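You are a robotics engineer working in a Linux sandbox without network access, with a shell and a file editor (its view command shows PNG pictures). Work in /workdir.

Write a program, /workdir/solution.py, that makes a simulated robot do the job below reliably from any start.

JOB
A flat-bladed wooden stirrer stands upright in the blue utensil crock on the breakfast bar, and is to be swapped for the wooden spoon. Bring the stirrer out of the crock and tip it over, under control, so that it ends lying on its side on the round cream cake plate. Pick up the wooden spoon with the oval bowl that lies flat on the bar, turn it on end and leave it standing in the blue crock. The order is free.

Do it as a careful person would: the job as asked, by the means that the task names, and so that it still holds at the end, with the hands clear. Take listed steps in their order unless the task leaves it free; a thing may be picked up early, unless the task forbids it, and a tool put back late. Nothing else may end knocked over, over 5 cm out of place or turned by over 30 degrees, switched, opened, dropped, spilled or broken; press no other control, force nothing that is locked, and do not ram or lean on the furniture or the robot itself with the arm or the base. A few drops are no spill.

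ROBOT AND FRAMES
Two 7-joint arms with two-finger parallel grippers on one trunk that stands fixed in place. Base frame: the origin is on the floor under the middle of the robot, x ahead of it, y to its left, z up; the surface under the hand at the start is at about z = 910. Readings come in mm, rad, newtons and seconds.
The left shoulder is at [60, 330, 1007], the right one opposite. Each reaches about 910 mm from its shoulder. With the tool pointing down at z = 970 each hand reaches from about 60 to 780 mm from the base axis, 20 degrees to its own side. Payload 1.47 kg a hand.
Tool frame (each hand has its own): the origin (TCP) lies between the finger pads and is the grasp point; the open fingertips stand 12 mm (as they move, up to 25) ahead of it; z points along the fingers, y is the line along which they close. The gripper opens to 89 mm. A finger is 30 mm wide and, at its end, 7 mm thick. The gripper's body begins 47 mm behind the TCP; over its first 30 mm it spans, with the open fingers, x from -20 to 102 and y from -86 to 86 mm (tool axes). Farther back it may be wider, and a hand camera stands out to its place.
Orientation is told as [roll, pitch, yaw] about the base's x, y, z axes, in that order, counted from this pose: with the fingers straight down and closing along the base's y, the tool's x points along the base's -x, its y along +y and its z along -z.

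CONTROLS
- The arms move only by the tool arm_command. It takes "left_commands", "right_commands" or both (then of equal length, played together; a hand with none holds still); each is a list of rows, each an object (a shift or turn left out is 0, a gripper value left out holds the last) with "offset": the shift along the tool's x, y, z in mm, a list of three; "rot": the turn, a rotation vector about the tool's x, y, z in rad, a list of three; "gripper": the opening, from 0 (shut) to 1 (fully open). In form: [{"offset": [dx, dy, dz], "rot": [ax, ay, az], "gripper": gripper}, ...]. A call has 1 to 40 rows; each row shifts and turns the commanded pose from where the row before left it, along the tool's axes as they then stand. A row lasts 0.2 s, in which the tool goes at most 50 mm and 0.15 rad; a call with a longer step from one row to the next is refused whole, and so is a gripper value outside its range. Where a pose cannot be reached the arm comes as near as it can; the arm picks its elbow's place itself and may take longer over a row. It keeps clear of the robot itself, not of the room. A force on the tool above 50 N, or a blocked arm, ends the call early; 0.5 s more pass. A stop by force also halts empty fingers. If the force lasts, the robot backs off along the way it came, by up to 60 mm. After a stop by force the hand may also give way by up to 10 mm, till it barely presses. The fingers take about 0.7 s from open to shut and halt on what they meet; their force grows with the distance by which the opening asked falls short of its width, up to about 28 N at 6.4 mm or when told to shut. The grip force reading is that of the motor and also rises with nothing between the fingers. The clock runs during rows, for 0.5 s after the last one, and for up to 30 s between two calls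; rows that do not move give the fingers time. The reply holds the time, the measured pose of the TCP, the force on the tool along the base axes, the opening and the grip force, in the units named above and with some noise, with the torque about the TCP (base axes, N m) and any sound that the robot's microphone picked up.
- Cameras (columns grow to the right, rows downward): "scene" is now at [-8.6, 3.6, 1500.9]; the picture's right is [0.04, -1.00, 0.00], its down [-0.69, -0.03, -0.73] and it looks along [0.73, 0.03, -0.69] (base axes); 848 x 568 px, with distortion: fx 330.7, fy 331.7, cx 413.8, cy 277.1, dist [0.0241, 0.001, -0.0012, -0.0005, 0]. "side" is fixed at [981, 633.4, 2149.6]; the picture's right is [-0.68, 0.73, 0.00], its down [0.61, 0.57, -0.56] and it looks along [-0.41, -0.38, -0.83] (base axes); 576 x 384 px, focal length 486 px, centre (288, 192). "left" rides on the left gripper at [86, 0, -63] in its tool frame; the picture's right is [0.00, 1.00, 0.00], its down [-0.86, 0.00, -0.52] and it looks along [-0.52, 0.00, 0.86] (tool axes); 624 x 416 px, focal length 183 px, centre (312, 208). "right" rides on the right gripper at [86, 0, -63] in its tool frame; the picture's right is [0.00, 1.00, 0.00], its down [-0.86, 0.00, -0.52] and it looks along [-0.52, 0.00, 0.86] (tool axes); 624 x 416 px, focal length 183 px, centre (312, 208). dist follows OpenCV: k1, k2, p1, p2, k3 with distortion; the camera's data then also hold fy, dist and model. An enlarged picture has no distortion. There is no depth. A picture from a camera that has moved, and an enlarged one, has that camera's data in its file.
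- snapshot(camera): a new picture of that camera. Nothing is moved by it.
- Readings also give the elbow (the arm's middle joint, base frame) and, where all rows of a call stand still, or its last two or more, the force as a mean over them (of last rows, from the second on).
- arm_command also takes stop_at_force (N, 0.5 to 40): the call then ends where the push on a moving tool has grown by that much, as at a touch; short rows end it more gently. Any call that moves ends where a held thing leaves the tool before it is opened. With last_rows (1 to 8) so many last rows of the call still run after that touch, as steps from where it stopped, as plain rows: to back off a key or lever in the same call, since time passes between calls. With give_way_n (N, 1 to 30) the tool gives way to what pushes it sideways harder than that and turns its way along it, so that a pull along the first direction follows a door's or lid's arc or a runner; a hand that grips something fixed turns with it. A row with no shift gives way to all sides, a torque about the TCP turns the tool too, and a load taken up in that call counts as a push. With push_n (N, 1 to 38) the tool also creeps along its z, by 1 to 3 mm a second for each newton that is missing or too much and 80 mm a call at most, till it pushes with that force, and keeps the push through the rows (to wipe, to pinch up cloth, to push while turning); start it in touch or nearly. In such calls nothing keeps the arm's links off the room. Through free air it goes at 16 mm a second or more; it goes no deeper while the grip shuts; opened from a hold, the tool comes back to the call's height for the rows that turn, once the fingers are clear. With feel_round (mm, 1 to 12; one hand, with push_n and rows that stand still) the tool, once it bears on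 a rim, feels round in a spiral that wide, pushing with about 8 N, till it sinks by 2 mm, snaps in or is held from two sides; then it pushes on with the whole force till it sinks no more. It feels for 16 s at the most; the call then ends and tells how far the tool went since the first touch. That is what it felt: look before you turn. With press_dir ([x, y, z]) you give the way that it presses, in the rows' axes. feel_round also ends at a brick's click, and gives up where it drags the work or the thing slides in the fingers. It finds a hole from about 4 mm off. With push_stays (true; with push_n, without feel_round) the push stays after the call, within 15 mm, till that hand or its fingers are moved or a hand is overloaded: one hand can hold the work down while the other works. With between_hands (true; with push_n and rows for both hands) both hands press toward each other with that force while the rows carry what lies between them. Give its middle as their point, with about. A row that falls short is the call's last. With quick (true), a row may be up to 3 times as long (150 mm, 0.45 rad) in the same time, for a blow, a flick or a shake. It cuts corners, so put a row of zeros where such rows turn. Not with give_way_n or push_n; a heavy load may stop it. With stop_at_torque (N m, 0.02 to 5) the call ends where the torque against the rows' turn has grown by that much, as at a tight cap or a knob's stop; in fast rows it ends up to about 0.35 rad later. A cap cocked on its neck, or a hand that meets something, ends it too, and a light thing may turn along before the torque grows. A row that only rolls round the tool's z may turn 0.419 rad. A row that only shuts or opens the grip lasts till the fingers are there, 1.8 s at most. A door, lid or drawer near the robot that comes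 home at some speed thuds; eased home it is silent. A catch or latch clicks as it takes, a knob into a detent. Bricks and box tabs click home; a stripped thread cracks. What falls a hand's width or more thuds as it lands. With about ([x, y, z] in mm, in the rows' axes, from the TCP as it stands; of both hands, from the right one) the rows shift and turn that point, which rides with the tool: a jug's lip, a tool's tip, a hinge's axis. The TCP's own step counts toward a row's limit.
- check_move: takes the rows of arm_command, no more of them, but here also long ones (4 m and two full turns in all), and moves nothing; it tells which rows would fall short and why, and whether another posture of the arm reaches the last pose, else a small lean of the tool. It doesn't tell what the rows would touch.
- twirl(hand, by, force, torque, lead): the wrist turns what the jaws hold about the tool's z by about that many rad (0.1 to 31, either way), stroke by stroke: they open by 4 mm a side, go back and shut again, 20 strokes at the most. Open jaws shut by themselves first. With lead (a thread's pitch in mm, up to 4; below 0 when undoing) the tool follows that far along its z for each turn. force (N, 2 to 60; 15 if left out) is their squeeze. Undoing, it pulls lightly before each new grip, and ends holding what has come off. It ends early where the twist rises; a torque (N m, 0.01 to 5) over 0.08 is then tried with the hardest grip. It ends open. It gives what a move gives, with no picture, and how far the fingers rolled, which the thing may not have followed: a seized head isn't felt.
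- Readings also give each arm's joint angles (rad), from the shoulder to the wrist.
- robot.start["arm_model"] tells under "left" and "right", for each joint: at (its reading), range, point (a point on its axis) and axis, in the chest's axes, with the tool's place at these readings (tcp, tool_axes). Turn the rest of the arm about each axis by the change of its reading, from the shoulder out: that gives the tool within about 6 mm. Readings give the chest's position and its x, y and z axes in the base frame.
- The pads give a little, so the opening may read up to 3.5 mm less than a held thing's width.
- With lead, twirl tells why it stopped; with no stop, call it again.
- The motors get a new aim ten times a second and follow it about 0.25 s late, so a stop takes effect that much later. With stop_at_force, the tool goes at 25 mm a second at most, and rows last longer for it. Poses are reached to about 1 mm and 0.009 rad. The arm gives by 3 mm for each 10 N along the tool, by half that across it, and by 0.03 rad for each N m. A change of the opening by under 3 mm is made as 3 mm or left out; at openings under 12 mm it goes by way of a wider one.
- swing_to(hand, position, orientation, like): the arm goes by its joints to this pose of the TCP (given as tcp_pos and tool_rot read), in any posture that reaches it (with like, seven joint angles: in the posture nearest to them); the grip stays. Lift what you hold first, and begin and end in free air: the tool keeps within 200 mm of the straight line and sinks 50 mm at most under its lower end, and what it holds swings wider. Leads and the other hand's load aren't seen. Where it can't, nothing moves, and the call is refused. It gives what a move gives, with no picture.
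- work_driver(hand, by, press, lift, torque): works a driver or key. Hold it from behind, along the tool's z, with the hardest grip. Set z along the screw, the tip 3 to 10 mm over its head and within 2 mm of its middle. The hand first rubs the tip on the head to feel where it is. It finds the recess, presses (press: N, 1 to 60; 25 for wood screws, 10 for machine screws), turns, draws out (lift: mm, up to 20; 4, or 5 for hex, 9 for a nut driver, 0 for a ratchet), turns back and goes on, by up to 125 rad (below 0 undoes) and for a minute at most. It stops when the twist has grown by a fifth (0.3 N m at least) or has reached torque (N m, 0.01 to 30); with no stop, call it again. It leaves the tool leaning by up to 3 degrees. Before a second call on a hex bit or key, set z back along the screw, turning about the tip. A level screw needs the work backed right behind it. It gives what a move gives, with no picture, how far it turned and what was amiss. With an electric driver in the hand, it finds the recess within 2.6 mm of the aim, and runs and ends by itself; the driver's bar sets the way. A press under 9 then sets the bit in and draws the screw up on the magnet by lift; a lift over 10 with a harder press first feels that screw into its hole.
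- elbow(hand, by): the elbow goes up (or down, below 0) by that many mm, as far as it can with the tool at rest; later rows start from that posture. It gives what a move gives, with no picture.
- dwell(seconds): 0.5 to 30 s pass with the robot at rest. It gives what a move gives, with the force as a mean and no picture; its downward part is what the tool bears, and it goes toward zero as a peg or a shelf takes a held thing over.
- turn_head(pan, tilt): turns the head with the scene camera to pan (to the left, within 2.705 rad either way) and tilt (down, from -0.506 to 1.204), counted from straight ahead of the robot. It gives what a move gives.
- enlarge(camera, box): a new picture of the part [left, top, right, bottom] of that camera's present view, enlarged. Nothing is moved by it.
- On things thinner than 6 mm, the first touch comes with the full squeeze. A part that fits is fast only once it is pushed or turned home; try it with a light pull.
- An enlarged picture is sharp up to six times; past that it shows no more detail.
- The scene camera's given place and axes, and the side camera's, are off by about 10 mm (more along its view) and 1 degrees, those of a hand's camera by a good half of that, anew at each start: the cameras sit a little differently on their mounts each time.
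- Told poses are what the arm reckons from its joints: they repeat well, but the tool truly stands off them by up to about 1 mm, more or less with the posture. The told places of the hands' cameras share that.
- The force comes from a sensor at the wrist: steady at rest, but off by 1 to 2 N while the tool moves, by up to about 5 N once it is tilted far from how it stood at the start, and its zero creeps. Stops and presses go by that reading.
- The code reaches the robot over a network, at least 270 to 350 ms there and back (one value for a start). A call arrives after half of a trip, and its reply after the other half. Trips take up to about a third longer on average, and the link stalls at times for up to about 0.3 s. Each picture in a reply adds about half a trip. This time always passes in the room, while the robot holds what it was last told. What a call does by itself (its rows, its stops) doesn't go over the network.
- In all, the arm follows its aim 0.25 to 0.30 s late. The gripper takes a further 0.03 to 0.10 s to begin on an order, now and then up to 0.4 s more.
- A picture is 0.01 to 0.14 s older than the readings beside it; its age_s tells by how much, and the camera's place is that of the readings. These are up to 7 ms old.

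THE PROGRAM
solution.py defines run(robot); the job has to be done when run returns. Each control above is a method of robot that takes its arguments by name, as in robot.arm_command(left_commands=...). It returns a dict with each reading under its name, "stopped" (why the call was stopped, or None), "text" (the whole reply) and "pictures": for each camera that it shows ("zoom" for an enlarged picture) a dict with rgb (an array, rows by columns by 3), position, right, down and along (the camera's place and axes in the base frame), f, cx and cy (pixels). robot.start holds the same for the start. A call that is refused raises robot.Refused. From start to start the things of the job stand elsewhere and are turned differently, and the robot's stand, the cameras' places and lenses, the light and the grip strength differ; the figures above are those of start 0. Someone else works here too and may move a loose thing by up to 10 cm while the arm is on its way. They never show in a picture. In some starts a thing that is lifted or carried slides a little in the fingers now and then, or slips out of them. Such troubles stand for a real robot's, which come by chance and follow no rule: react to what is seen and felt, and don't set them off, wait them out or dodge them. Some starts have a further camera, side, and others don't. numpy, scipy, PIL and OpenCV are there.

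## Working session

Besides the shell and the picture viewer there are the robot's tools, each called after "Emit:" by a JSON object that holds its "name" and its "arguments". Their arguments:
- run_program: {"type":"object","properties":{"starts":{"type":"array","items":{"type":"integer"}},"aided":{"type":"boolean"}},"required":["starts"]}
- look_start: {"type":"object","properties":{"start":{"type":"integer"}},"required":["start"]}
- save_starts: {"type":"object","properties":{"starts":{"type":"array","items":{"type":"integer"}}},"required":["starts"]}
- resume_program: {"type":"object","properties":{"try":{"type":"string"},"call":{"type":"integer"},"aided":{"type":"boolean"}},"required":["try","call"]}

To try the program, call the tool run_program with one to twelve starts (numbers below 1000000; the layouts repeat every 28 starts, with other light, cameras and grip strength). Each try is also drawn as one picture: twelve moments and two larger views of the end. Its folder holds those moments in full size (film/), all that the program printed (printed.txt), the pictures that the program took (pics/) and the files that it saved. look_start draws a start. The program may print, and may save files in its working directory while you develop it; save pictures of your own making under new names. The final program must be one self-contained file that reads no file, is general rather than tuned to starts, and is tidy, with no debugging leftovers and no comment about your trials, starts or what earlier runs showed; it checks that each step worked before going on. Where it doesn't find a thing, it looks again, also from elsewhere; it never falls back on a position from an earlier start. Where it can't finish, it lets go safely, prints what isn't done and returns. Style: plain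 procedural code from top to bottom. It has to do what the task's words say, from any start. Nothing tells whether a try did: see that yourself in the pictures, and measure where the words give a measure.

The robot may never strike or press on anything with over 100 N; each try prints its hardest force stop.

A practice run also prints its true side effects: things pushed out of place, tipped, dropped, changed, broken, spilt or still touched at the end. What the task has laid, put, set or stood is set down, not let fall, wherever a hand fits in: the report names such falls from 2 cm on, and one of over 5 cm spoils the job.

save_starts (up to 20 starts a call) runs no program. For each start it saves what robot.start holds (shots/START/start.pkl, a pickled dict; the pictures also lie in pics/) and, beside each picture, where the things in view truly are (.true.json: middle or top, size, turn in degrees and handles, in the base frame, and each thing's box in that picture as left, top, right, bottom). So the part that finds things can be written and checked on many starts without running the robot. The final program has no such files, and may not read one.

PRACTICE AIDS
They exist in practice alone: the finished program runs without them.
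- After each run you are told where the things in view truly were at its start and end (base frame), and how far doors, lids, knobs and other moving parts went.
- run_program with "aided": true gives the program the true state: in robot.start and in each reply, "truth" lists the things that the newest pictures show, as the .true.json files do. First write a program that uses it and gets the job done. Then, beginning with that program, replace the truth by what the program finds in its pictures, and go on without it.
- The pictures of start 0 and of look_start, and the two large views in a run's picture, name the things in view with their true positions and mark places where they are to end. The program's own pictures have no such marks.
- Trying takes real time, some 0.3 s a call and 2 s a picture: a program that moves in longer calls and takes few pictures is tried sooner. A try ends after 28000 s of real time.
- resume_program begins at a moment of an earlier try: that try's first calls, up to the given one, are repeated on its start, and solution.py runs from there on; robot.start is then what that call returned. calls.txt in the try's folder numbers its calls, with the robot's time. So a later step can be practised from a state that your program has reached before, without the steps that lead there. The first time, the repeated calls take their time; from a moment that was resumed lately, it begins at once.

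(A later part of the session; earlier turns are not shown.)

Emit:
{"name": "run_program", "arguments": {"starts": [30006,30035,30064,30093,30122,30151,30180,30209,30238,30267,30296,30325]}}

```text
start 30006: the program ran to its end; ended at 221 s after 131 calls; force stops 0; side effects: none; picture: runs/034_start30006/film.png
truly, at the start (base frame, mm): wooden spatula middle [507.0, -5.0, 1068.0], turned 65.0 degrees; cake plate middle [415.0, -395.0, 919.0], turned 180.0 degrees; wooden spoon middle [427.0, 287.0, 918.0], turned -158.0 degrees; utensil crock middle [482.0, -46.0, 990.0], turned -161.0 degrees; honey pot middle [597.0, -314.0, 975.0], turned 180.0 degrees
truly, at the end (base frame, mm): wooden spatula middle [414.0, -389.0, 933.0], turned 69.0 degrees; cake plate middle [415.0, -395.0, 919.0], turned -180.0 degrees; wooden spoon middle [491.0, 2.0, 1069.0], turned 78.0 degrees; honey pot middle [597.0, -314.0, 975.0], turned 180.0 degrees; utensil crock middle [482.0, -46.0, 990.0], turned -161.0 degrees; pepper grinder middle [675.0, -291.0, 979.0], turned 180.0 degrees; oil cruet middle [666.0, -228.0, 985.0], turned 180.0 degrees
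truly, parts that move: frother button slides from 0 (shut) to 2 (open) mm: -0 at the start, -0 to -0 on the way, -0 at the end
Setback: the fingers missed the handle of the spoon
Done: the stirrer lies on the plate and the spoon stands in the crock.

start 30035: the program ran to its end; ended at 190 s after 111 calls; force stops 0; side effects: none; picture: runs/034_start30035/film.png
truly, at the start (base frame, mm): wooden spatula middle [616.0, 127.0, 1068.0], turned 175.0 degrees; cake plate middle [386.0, -291.0, 919.0], turned -174.0 degrees; wooden spoon middle [389.0, 141.0, 918.0], turned -17.0 degrees; honey pot middle [597.0, -264.0, 975.0], turned 180.0 degrees; utensil crock middle [663.0, 118.0, 990.0], turned -51.0 degrees; oil cruet middle [666.0, -178.0, 985.0], turned 180.0 degrees; pepper grinder middle [675.0, -241.0, 979.0], turned 180.0 degrees
truly, at the end (base frame, mm): wooden spatula middle [388.0, -289.0, 933.0], turned 50.0 degrees; cake plate middle [386.0, -291.0, 919.0], turned -174.0 degrees; wooden spoon middle [658.0, 164.0, 1061.0], turned 99.0 degrees; honey pot middle [597.0, -264.0, 975.0], turned 180.0 degrees; pepper grinder middle [675.0, -241.0, 979.0], turned 180.0 degrees; oil cruet middle [666.0, -178.0, 985.0], turned 180.0 degrees; oil pourer middle [723.0, -350.0, 980.0], turned 136.0 degrees
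Done: the stirrer lies on the plate and the spoon stands in the crock.

start 30064: the program ran to its end; ended at 196 s after 114 calls; force stops 0; side effects: none; picture: runs/034_start30064/film.png
truly, at the start (base frame, mm): wooden spatula middle [453.0, -36.0, 1068.0], turned -78.0 degrees; cake plate middle [465.0, -345.0, 919.0], turned 180.0 degrees; wooden spoon middle [701.0, 222.0, 918.0], turned 154.0 degrees; utensil crock middle [448.0, 12.0, 990.0], turned 56.0 degrees; honey pot middle [647.0, -264.0, 975.0], turned 180.0 degrees
truly, at the end (base frame, mm): wooden spatula middle [462.0, -340.0, 933.0], turned 102.0 degrees; cake plate middle [465.0, -345.0, 919.0], turned 180.0 degrees; wooden spoon middle [467.0, 57.0, 1068.0], turned 74.0 degrees; honey pot middle [647.0, -264.0, 975.0], turned 180.0 degrees; utensil crock middle [448.0, 12.0, 990.0], turned 56.0 degrees
Done: the stirrer lies on the plate and the spoon stands in the crock.

start 30093: the program ran to its end; ended at 256 s after 152 calls; force stops 0; side effects: none; picture: runs/034_start30093/film.png
truly, at the start (base frame, mm): wooden spatula middle [698.0, 67.0, 1068.0], turned -177.0 degrees; cake plate middle [427.0, -273.0, 919.0], turned 94.0 degrees; wooden spoon middle [558.0, 322.0, 918.0], turned 60.0 degrees
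truly, at the end (base frame, mm): wooden spatula middle [430.0, -272.0, 933.0], turned 50.0 degrees; cake plate middle [427.0, -273.0, 919.0], turned 94.0 degrees; wooden spoon middle [735.0, 109.0, 1069.0], turned 105.0 degrees; honey pot middle [647.0, -314.0, 975.0], turned 180.0 degrees
Done: the stirrer lies on the plate and the spoon stands in the crock.

start 30122: the program ran to its end; ended at 192 s after 116 calls; force stops 0; side effects: none; picture: runs/034_start30122/film.png
truly, at the start (base frame, mm): wooden spatula middle [697.0, 17.0, 1068.0], turned -82.0 degrees; cake plate middle [389.0, -269.0, 919.0], turned -81.0 degrees; wooden spoon middle [525.0, 279.0, 918.0], turned 31.0 degrees; utensil crock middle [695.0, 65.0, 990.0], turned 52.0 degrees
truly, at the end (base frame, mm): wooden spatula middle [390.0, -267.0, 933.0], turned 50.0 degrees; cake plate middle [389.0, -269.0, 919.0], turned -81.0 degrees; wooden spoon middle [650.0, 42.0, 1066.0], turned -152.0 degrees; honey pot middle [597.0, -264.0, 975.0], turned 180.0 degrees; pepper grinder middle [675.0, -241.0, 979.0], turned 180.0 degrees; oil cruet middle [666.0, -178.0, 985.0], turned 180.0 degrees; oil pourer middle [723.0, -350.0, 980.0], turned 136.0 degrees
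Done: the stirrer lies on the plate and the spoon stands in the crock.

start 30151: the program ran to its end; ended at 193 s after 115 calls; force stops 0; side effects: none; picture: runs/034_start30151/film.png
truly, at the start (base frame, mm): wooden spatula middle [411.0, 5.0, 1068.0], turned 158.0 degrees; cake plate middle [415.0, -345.0, 919.0], turned 180.0 degrees; wooden spoon middle [513.0, 289.0, 918.0], turned 144.0 degrees; utensil crock middle [453.0, -17.0, 990.0], turned -68.0 degrees; honey pot middle [597.0, -264.0, 975.0], turned 180.0 degrees
truly, at the end (base frame, mm): wooden spatula middle [415.0, -339.0, 933.0], turned 70.0 degrees; cake plate middle [415.0, -345.0, 919.0], turned 180.0 degrees; wooden spoon middle [472.0, 30.0, 1068.0], turned 71.0 degrees; honey pot middle [597.0, -264.0, 975.0], turned 180.0 degrees; utensil crock middle [455.0, -17.0, 990.0], turned -66.0 degrees; pepper grinder middle [675.0, -241.0, 979.0], turned 180.0 degrees; oil cruet middle [666.0, -178.0, 985.0], turned 180.0 degrees; oil pourer middle [723.0, -350.0, 980.0], turned 136.0 degrees
Done: the stirrer lies on the plate and the spoon stands in the crock.

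start 30180: the program ran to its end; ended at 246 s after 141 calls; force stops 0; side effects: none; picture: runs/034_start30180/film.png
truly, at the start (base frame, mm): wooden spatula middle [637.0, 40.0, 1068.0], turned -148.0 degrees; cake plate middle [515.0, -395.0, 919.0], turned 180.0 degrees; wooden spoon middle [663.0, 223.0, 918.0], turned -176.0 degrees; utensil crock middle [680.0, 61.0, 990.0], turned -14.0 degrees
truly, at the end (base frame, mm): wooden spatula middle [515.0, -392.0, 933.0], turned 69.0 degrees; cake plate middle [515.0, -395.0, 919.0], turned -180.0 degrees; wooden spoon middle [675.0, 109.0, 1068.0], turned 97.0 degrees; honey pot middle [697.0, -314.0, 975.0], turned 180.0 degrees
truly, parts that move: frother button slides from 0 (shut) to 2 (open) mm: -0 at the start, -0 to -0 on the way, -0 at the end
Setback: the spoon slipped out of the left hand
Done: the stirrer lies on the plate and the spoon stands in the crock.

start 30209: the program ran to its end; ended at 194 s after 112 calls; force stops 0; side effects: none; picture: runs/034_start30209/film.png
truly, at the start (base frame, mm): wooden spatula middle [605.0, 147.0, 1068.0], turned 25.0 degrees; cake plate middle [515.0, -295.0, 919.0], turned 180.0 degrees; wooden spoon middle [785.0, 432.0, 918.0], turned -100.0 degrees; utensil crock middle [560.0, 132.0, 990.0], turned 159.0 degrees
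truly, at the end (base frame, mm): wooden spatula middle [516.0, -292.0, 933.0], turned 79.0 degrees; cake plate middle [515.0, -295.0, 919.0], turned -180.0 degrees; wooden spoon middle [567.0, 181.0, 1069.0], turned 81.0 degrees; utensil crock middle [560.0, 132.0, 990.0], turned 159.0 degrees; honey pot middle [697.0, -214.0, 975.0], turned 180.0 degrees
truly, parts that move: frother button slides from 0 (shut) to 2 (open) mm: -0 at the start, -0 to -0 on the way, -0 at the end
Done: the stirrer lies on the plate and the spoon stands in the crock.

start 30238: the program ran to its end; ended at 224 s after 136 calls; force stops 0; side effects: none; picture: runs/034_start30238/film.png
truly, at the start (base frame, mm): wooden spatula middle [581.0, 216.0, 1068.0], turned 80.0 degrees; cake plate middle [465.0, -295.0, 919.0], turned 180.0 degrees; wooden spoon middle [392.0, 412.0, 918.0], turned -107.0 degrees; utensil crock middle [568.0, 170.0, 990.0], turned -146.0 degrees; honey pot middle [647.0, -214.0, 975.0], turned 180.0 degrees; oil cruet middle [716.0, -128.0, 985.0], turned 180.0 degrees; pepper grinder middle [725.0, -191.0, 979.0], turned 180.0 degrees
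truly, at the end (base frame, mm): wooden spatula middle [464.0, -294.0, 933.0], turned 70.0 degrees; cake plate middle [465.0, -295.0, 919.0], turned 180.0 degrees; wooden spoon middle [554.0, 217.0, 1069.0], turned 99.0 degrees; utensil crock middle [568.0, 170.0, 990.0], turned -146.0 degrees; honey pot middle [647.0, -214.0, 975.0], turned 180.0 degrees
truly, parts that move: frother button slides from 0 (shut) to 2 (open) mm: -0 at the start, -0 to -0 on the way, -0 at the end
Setback: the spoon slipped out of the left hand
Done: the stirrer lies on the plate and the spoon stands in the crock.

start 30267: the program ran to its end; ended at 192 s after 115 calls; force stops 0; side effects: none; picture: runs/034_start30267/film.png
truly, at the start (base frame, mm): wooden spatula middle [738.0, 45.0, 1068.0], turned -124.0 degrees; cake plate middle [490.0, -300.0, 919.0], turned 177.0 degrees; wooden spoon middle [640.0, 449.0, 918.0], turned -67.0 degrees
truly, at the end (base frame, mm): wooden spatula middle [492.0, -301.0, 933.0], turned -60.0 degrees; cake plate middle [490.0, -300.0, 919.0], turned 177.0 degrees; wooden spoon middle [752.0, 128.0, 1068.0], turned 113.0 degrees; honey pot middle [697.0, -264.0, 975.0], turned 180.0 degrees
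Done: the stirrer lies on the plate and the spoon stands in the crock.

start 30296: the program ran to its end; ended at 175 s after 109 calls; force stops 0; side effects: none; picture: runs/034_start30296/film.png
truly, at the start (base frame, mm): wooden spatula middle [513.0, 110.0, 1068.0], turned -132.0 degrees; cake plate middle [427.0, -283.0, 919.0], turned -3.0 degrees; wooden spoon middle [520.0, 379.0, 918.0], turned -162.0 degrees; utensil crock middle [548.0, 142.0, 990.0], turned 2.0 degrees
truly, at the end (base frame, mm): wooden spatula middle [431.0, -281.0, 933.0], turned 50.0 degrees; cake plate middle [427.0, -283.0, 919.0], turned -3.0 degrees; wooden spoon middle [544.0, 191.0, 1068.0], turned 98.0 degrees; honey pot middle [647.0, -264.0, 975.0], turned 180.0 degrees; utensil crock middle [548.0, 142.0, 990.0], turned 2.0 degrees
Done: the stirrer lies on the plate and the spoon stands in the crock.

start 30325: the program ran to its end; ended at 296 s after 173 calls; force stops 0; side effects: none; picture: runs/034_start30325/film.png
truly, at the start (base frame, mm): wooden spatula middle [541.0, 131.0, 1068.0], turned 111.0 degrees; cake plate middle [415.0, -345.0, 919.0], turned 180.0 degrees; wooden spoon middle [729.0, 423.0, 918.0], turned -52.0 degrees; utensil crock middle [553.0, 85.0, 990.0], turned -115.0 degrees; honey pot middle [597.0, -264.0, 975.0], turned 180.0 degrees
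truly, at the end (base frame, mm): wooden spatula middle [414.0, -343.0, 933.0], turned 70.0 degrees; cake plate middle [415.0, -345.0, 919.0], turned 180.0 degrees; wooden spoon middle [561.0, 134.0, 1067.0], turned 84.0 degrees; honey pot middle [597.0, -264.0, 975.0], turned 180.0 degrees; pepper grinder middle [675.0, -241.0, 979.0], turned 180.0 degrees; oil cruet middle [666.0, -178.0, 985.0], turned 180.0 degrees; oil pourer middle [723.0, -350.0, 980.0], turned 136.0 degrees; utensil crock middle [553.0, 85.0, 990.0], turned -114.0 degrees
Setback: the spoon slipped out of the left hand
Setback: the spoon slipped out of the left hand
Done: the stirrer lies on the plate and the spoon stands in the crock.
```

```bash
cd /workdir && cmp solution.py solution_034.py && echo same && python3 - <<'E'
from PIL import Image, ImageDraw
import glob
ds=sorted(glob.glob('runs/034_start*'))
W,H=480,322
M=Image.new('RGB',(W*4,H*3))
for i,d in enumerate(ds):
    f=sorted(glob.glob(d+'/film/*.png'))[-1]
    im=Image.open(f).convert('RGB').resize((W,H))
    ImageDraw.Draw(im).text((4,4),d[-5:],fill=(255,0,0))
    M.paste(im,((i%4)*W,(i//4)*H))
M.save('montage_034.png')
E
grep -H Setback runs/034_*/printed.txt; sed -n 60,100p runs/034_start30006/calls.txt; ls runs/034_start30006/pics/*.png | sed -n 22,50p
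```

```text
same
runs/034_start30006/printed.txt:Setback: the fingers missed the handle of the spoon
runs/034_start30180/printed.txt:Setback: the spoon slipped out of the left hand
runs/034_start30238/printed.txt:Setback: the spoon slipped out of the left hand
runs/034_start30325/printed.txt:Setback: the spoon slipped out of the left hand
runs/034_start30325/printed.txt:Setback: the spoon slipped out of the left hand
60 100.1 s snapshot
61 101.3 s enlarge
62 102.2 s enlarge
63 103.6 s enlarge
64 105.5 s arm_command
65 109.4 s swing_to
66 111.4 s swing_to
67 111.7 s snapshot
68 116.0 s arm_command
69 116.3 s snapshot
70 119.0 s arm_command
71 120.3 s arm_command
72 124.4 s arm_command
73 125.7 s arm_command
74 127.1 s arm_command
75 128.6 s arm_command
76 130.0 s arm_command
77 131.7 s arm_command
78 133.9 s swing_to
79 135.8 s swing_to
80 137.3 s arm_command
81 138.6 s turn_head
82 138.9 s snapshot
83 139.4 s snapshot
84 139.9 s snapshot
85 141.1 s enlarge
86 142.1 s enlarge
87 143.5 s enlarge
88 145.6 s arm_command
89 150.1 s swing_to
90 152.0 s swing_to
91 152.3 s snapshot
92 156.5 s arm_command
93 156.8 s snapshot
94 159.6 s arm_command
95 160.8 s arm_command
96 165.0 s arm_command
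97 166.2 s arm_command
98 167.7 s arm_command
99 169.2 s arm_command
100 169.5 s snapshot
runs/034_start30006/pics/057_right.png
runs/034_start30006/pics/058_right.png
runs/034_start30006/pics/073_scene.png
runs/034_start30006/pics/074_left.png
runs/034_start30006/pics/075_right.png
runs/034_start30006/pics/076_zoom.png
runs/034_start30006/pics/077_zoom.png
runs/034_start30006/pics/078_zoom.png
runs/034_start30006/pics/084_left.png
runs/034_start30006/pics/086_left.png
runs/034_start30006/pics/102_scene.png
runs/034_start30006/pics/103_left.png
runs/034_start30006/pics/104_right.png
runs/034_start30006/pics/105_zoom.png
runs/034_start30006/pics/106_zoom.png
runs/034_start30006/pics/107_zoom.png
runs/034_start30006/pics/112_left.png
runs/034_start30006/pics/114_left.png
runs/034_start30006/pics/123_left.png
runs/034_start30006/pics/125_left.png
runs/034_start30006/pics/131_left.png
runs/034_start30006/pics/132_scene.png
runs/034_start30006/pics/133_right.png
runs/034_start30006/pics/135_left.png
runs/034_start30006/pics/136_scene.png
runs/034_start30006/pics/137_right.png
runs/034_start30006/pics/141_scene.png
runs/034_start30006/pics/142_right.png
runs/034_start30006/pics/153_scene.png
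```

View /workdir/montage_034.png

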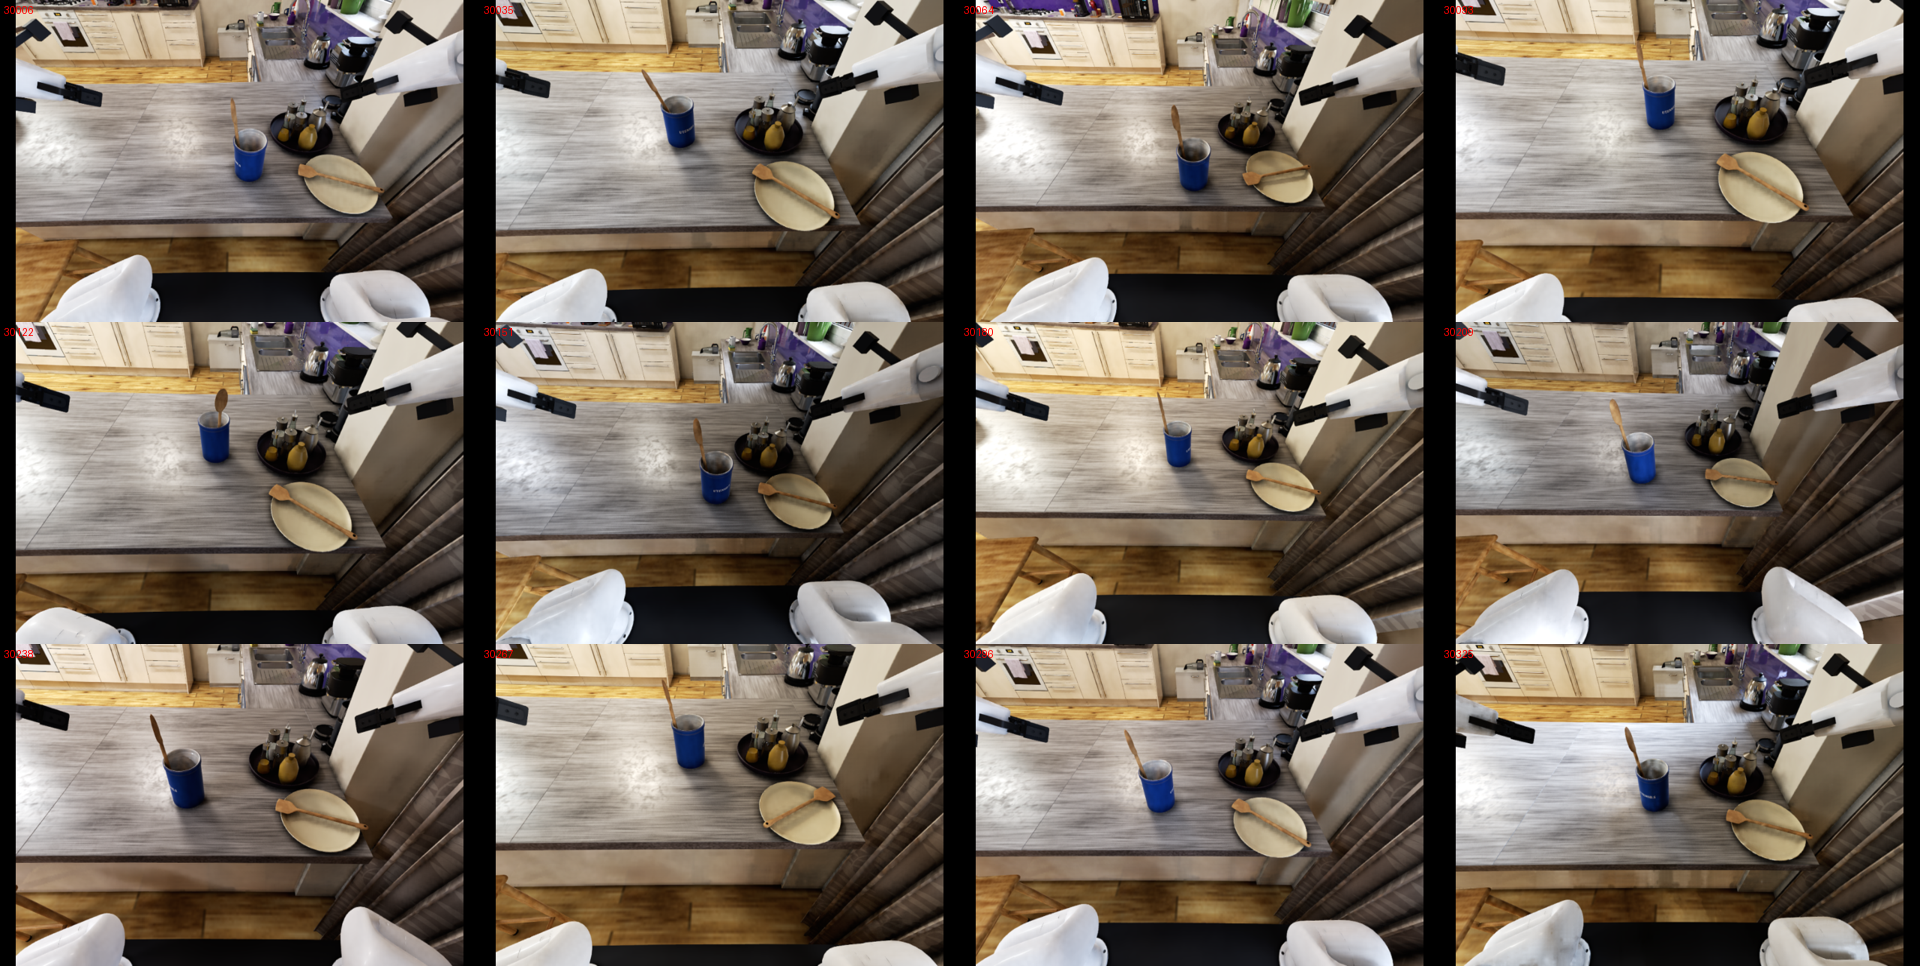

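View /workdir/runs/034_start30006/film.png

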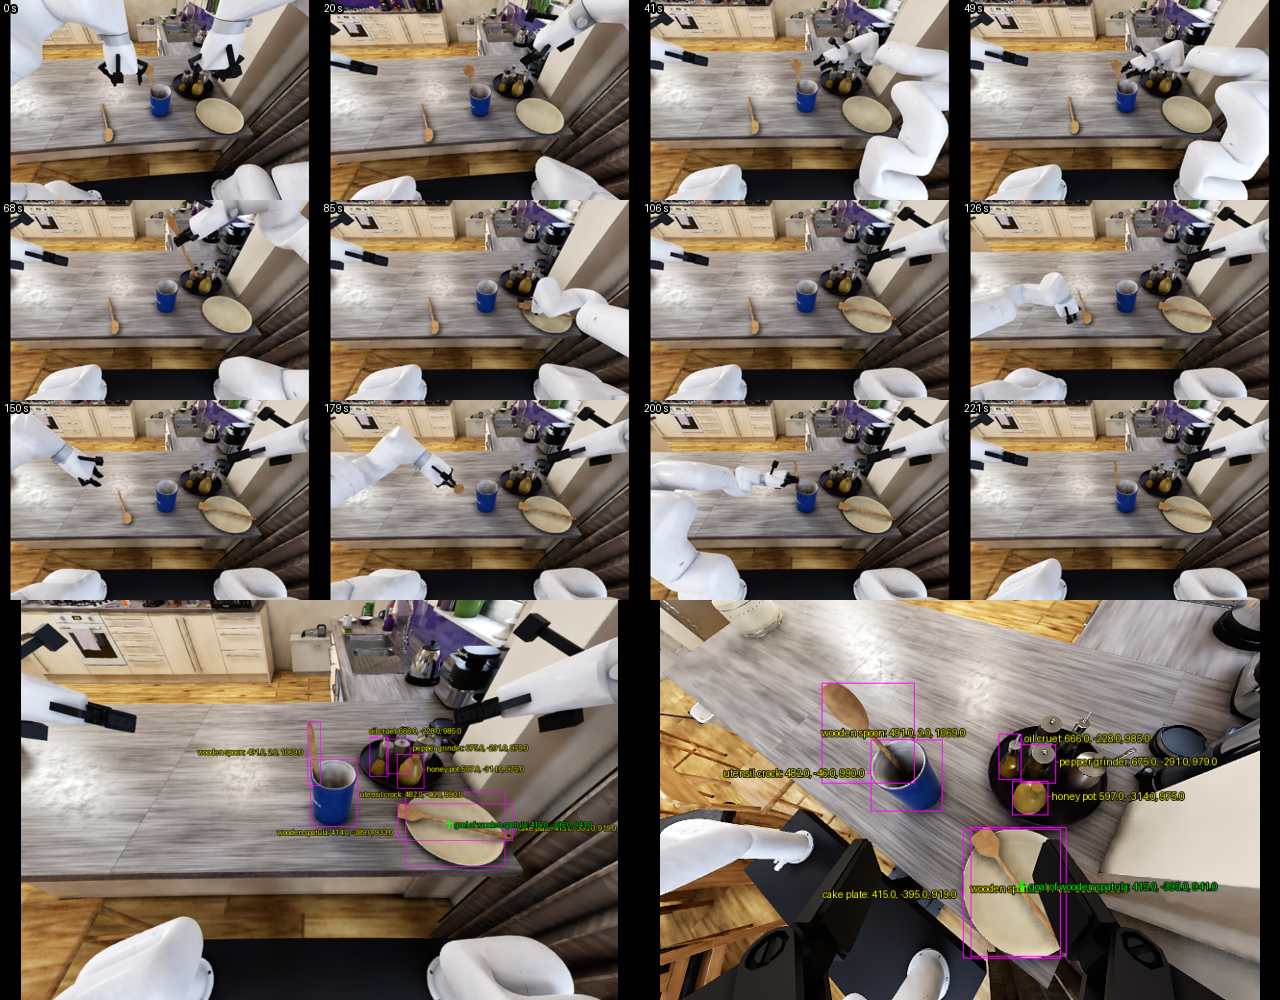

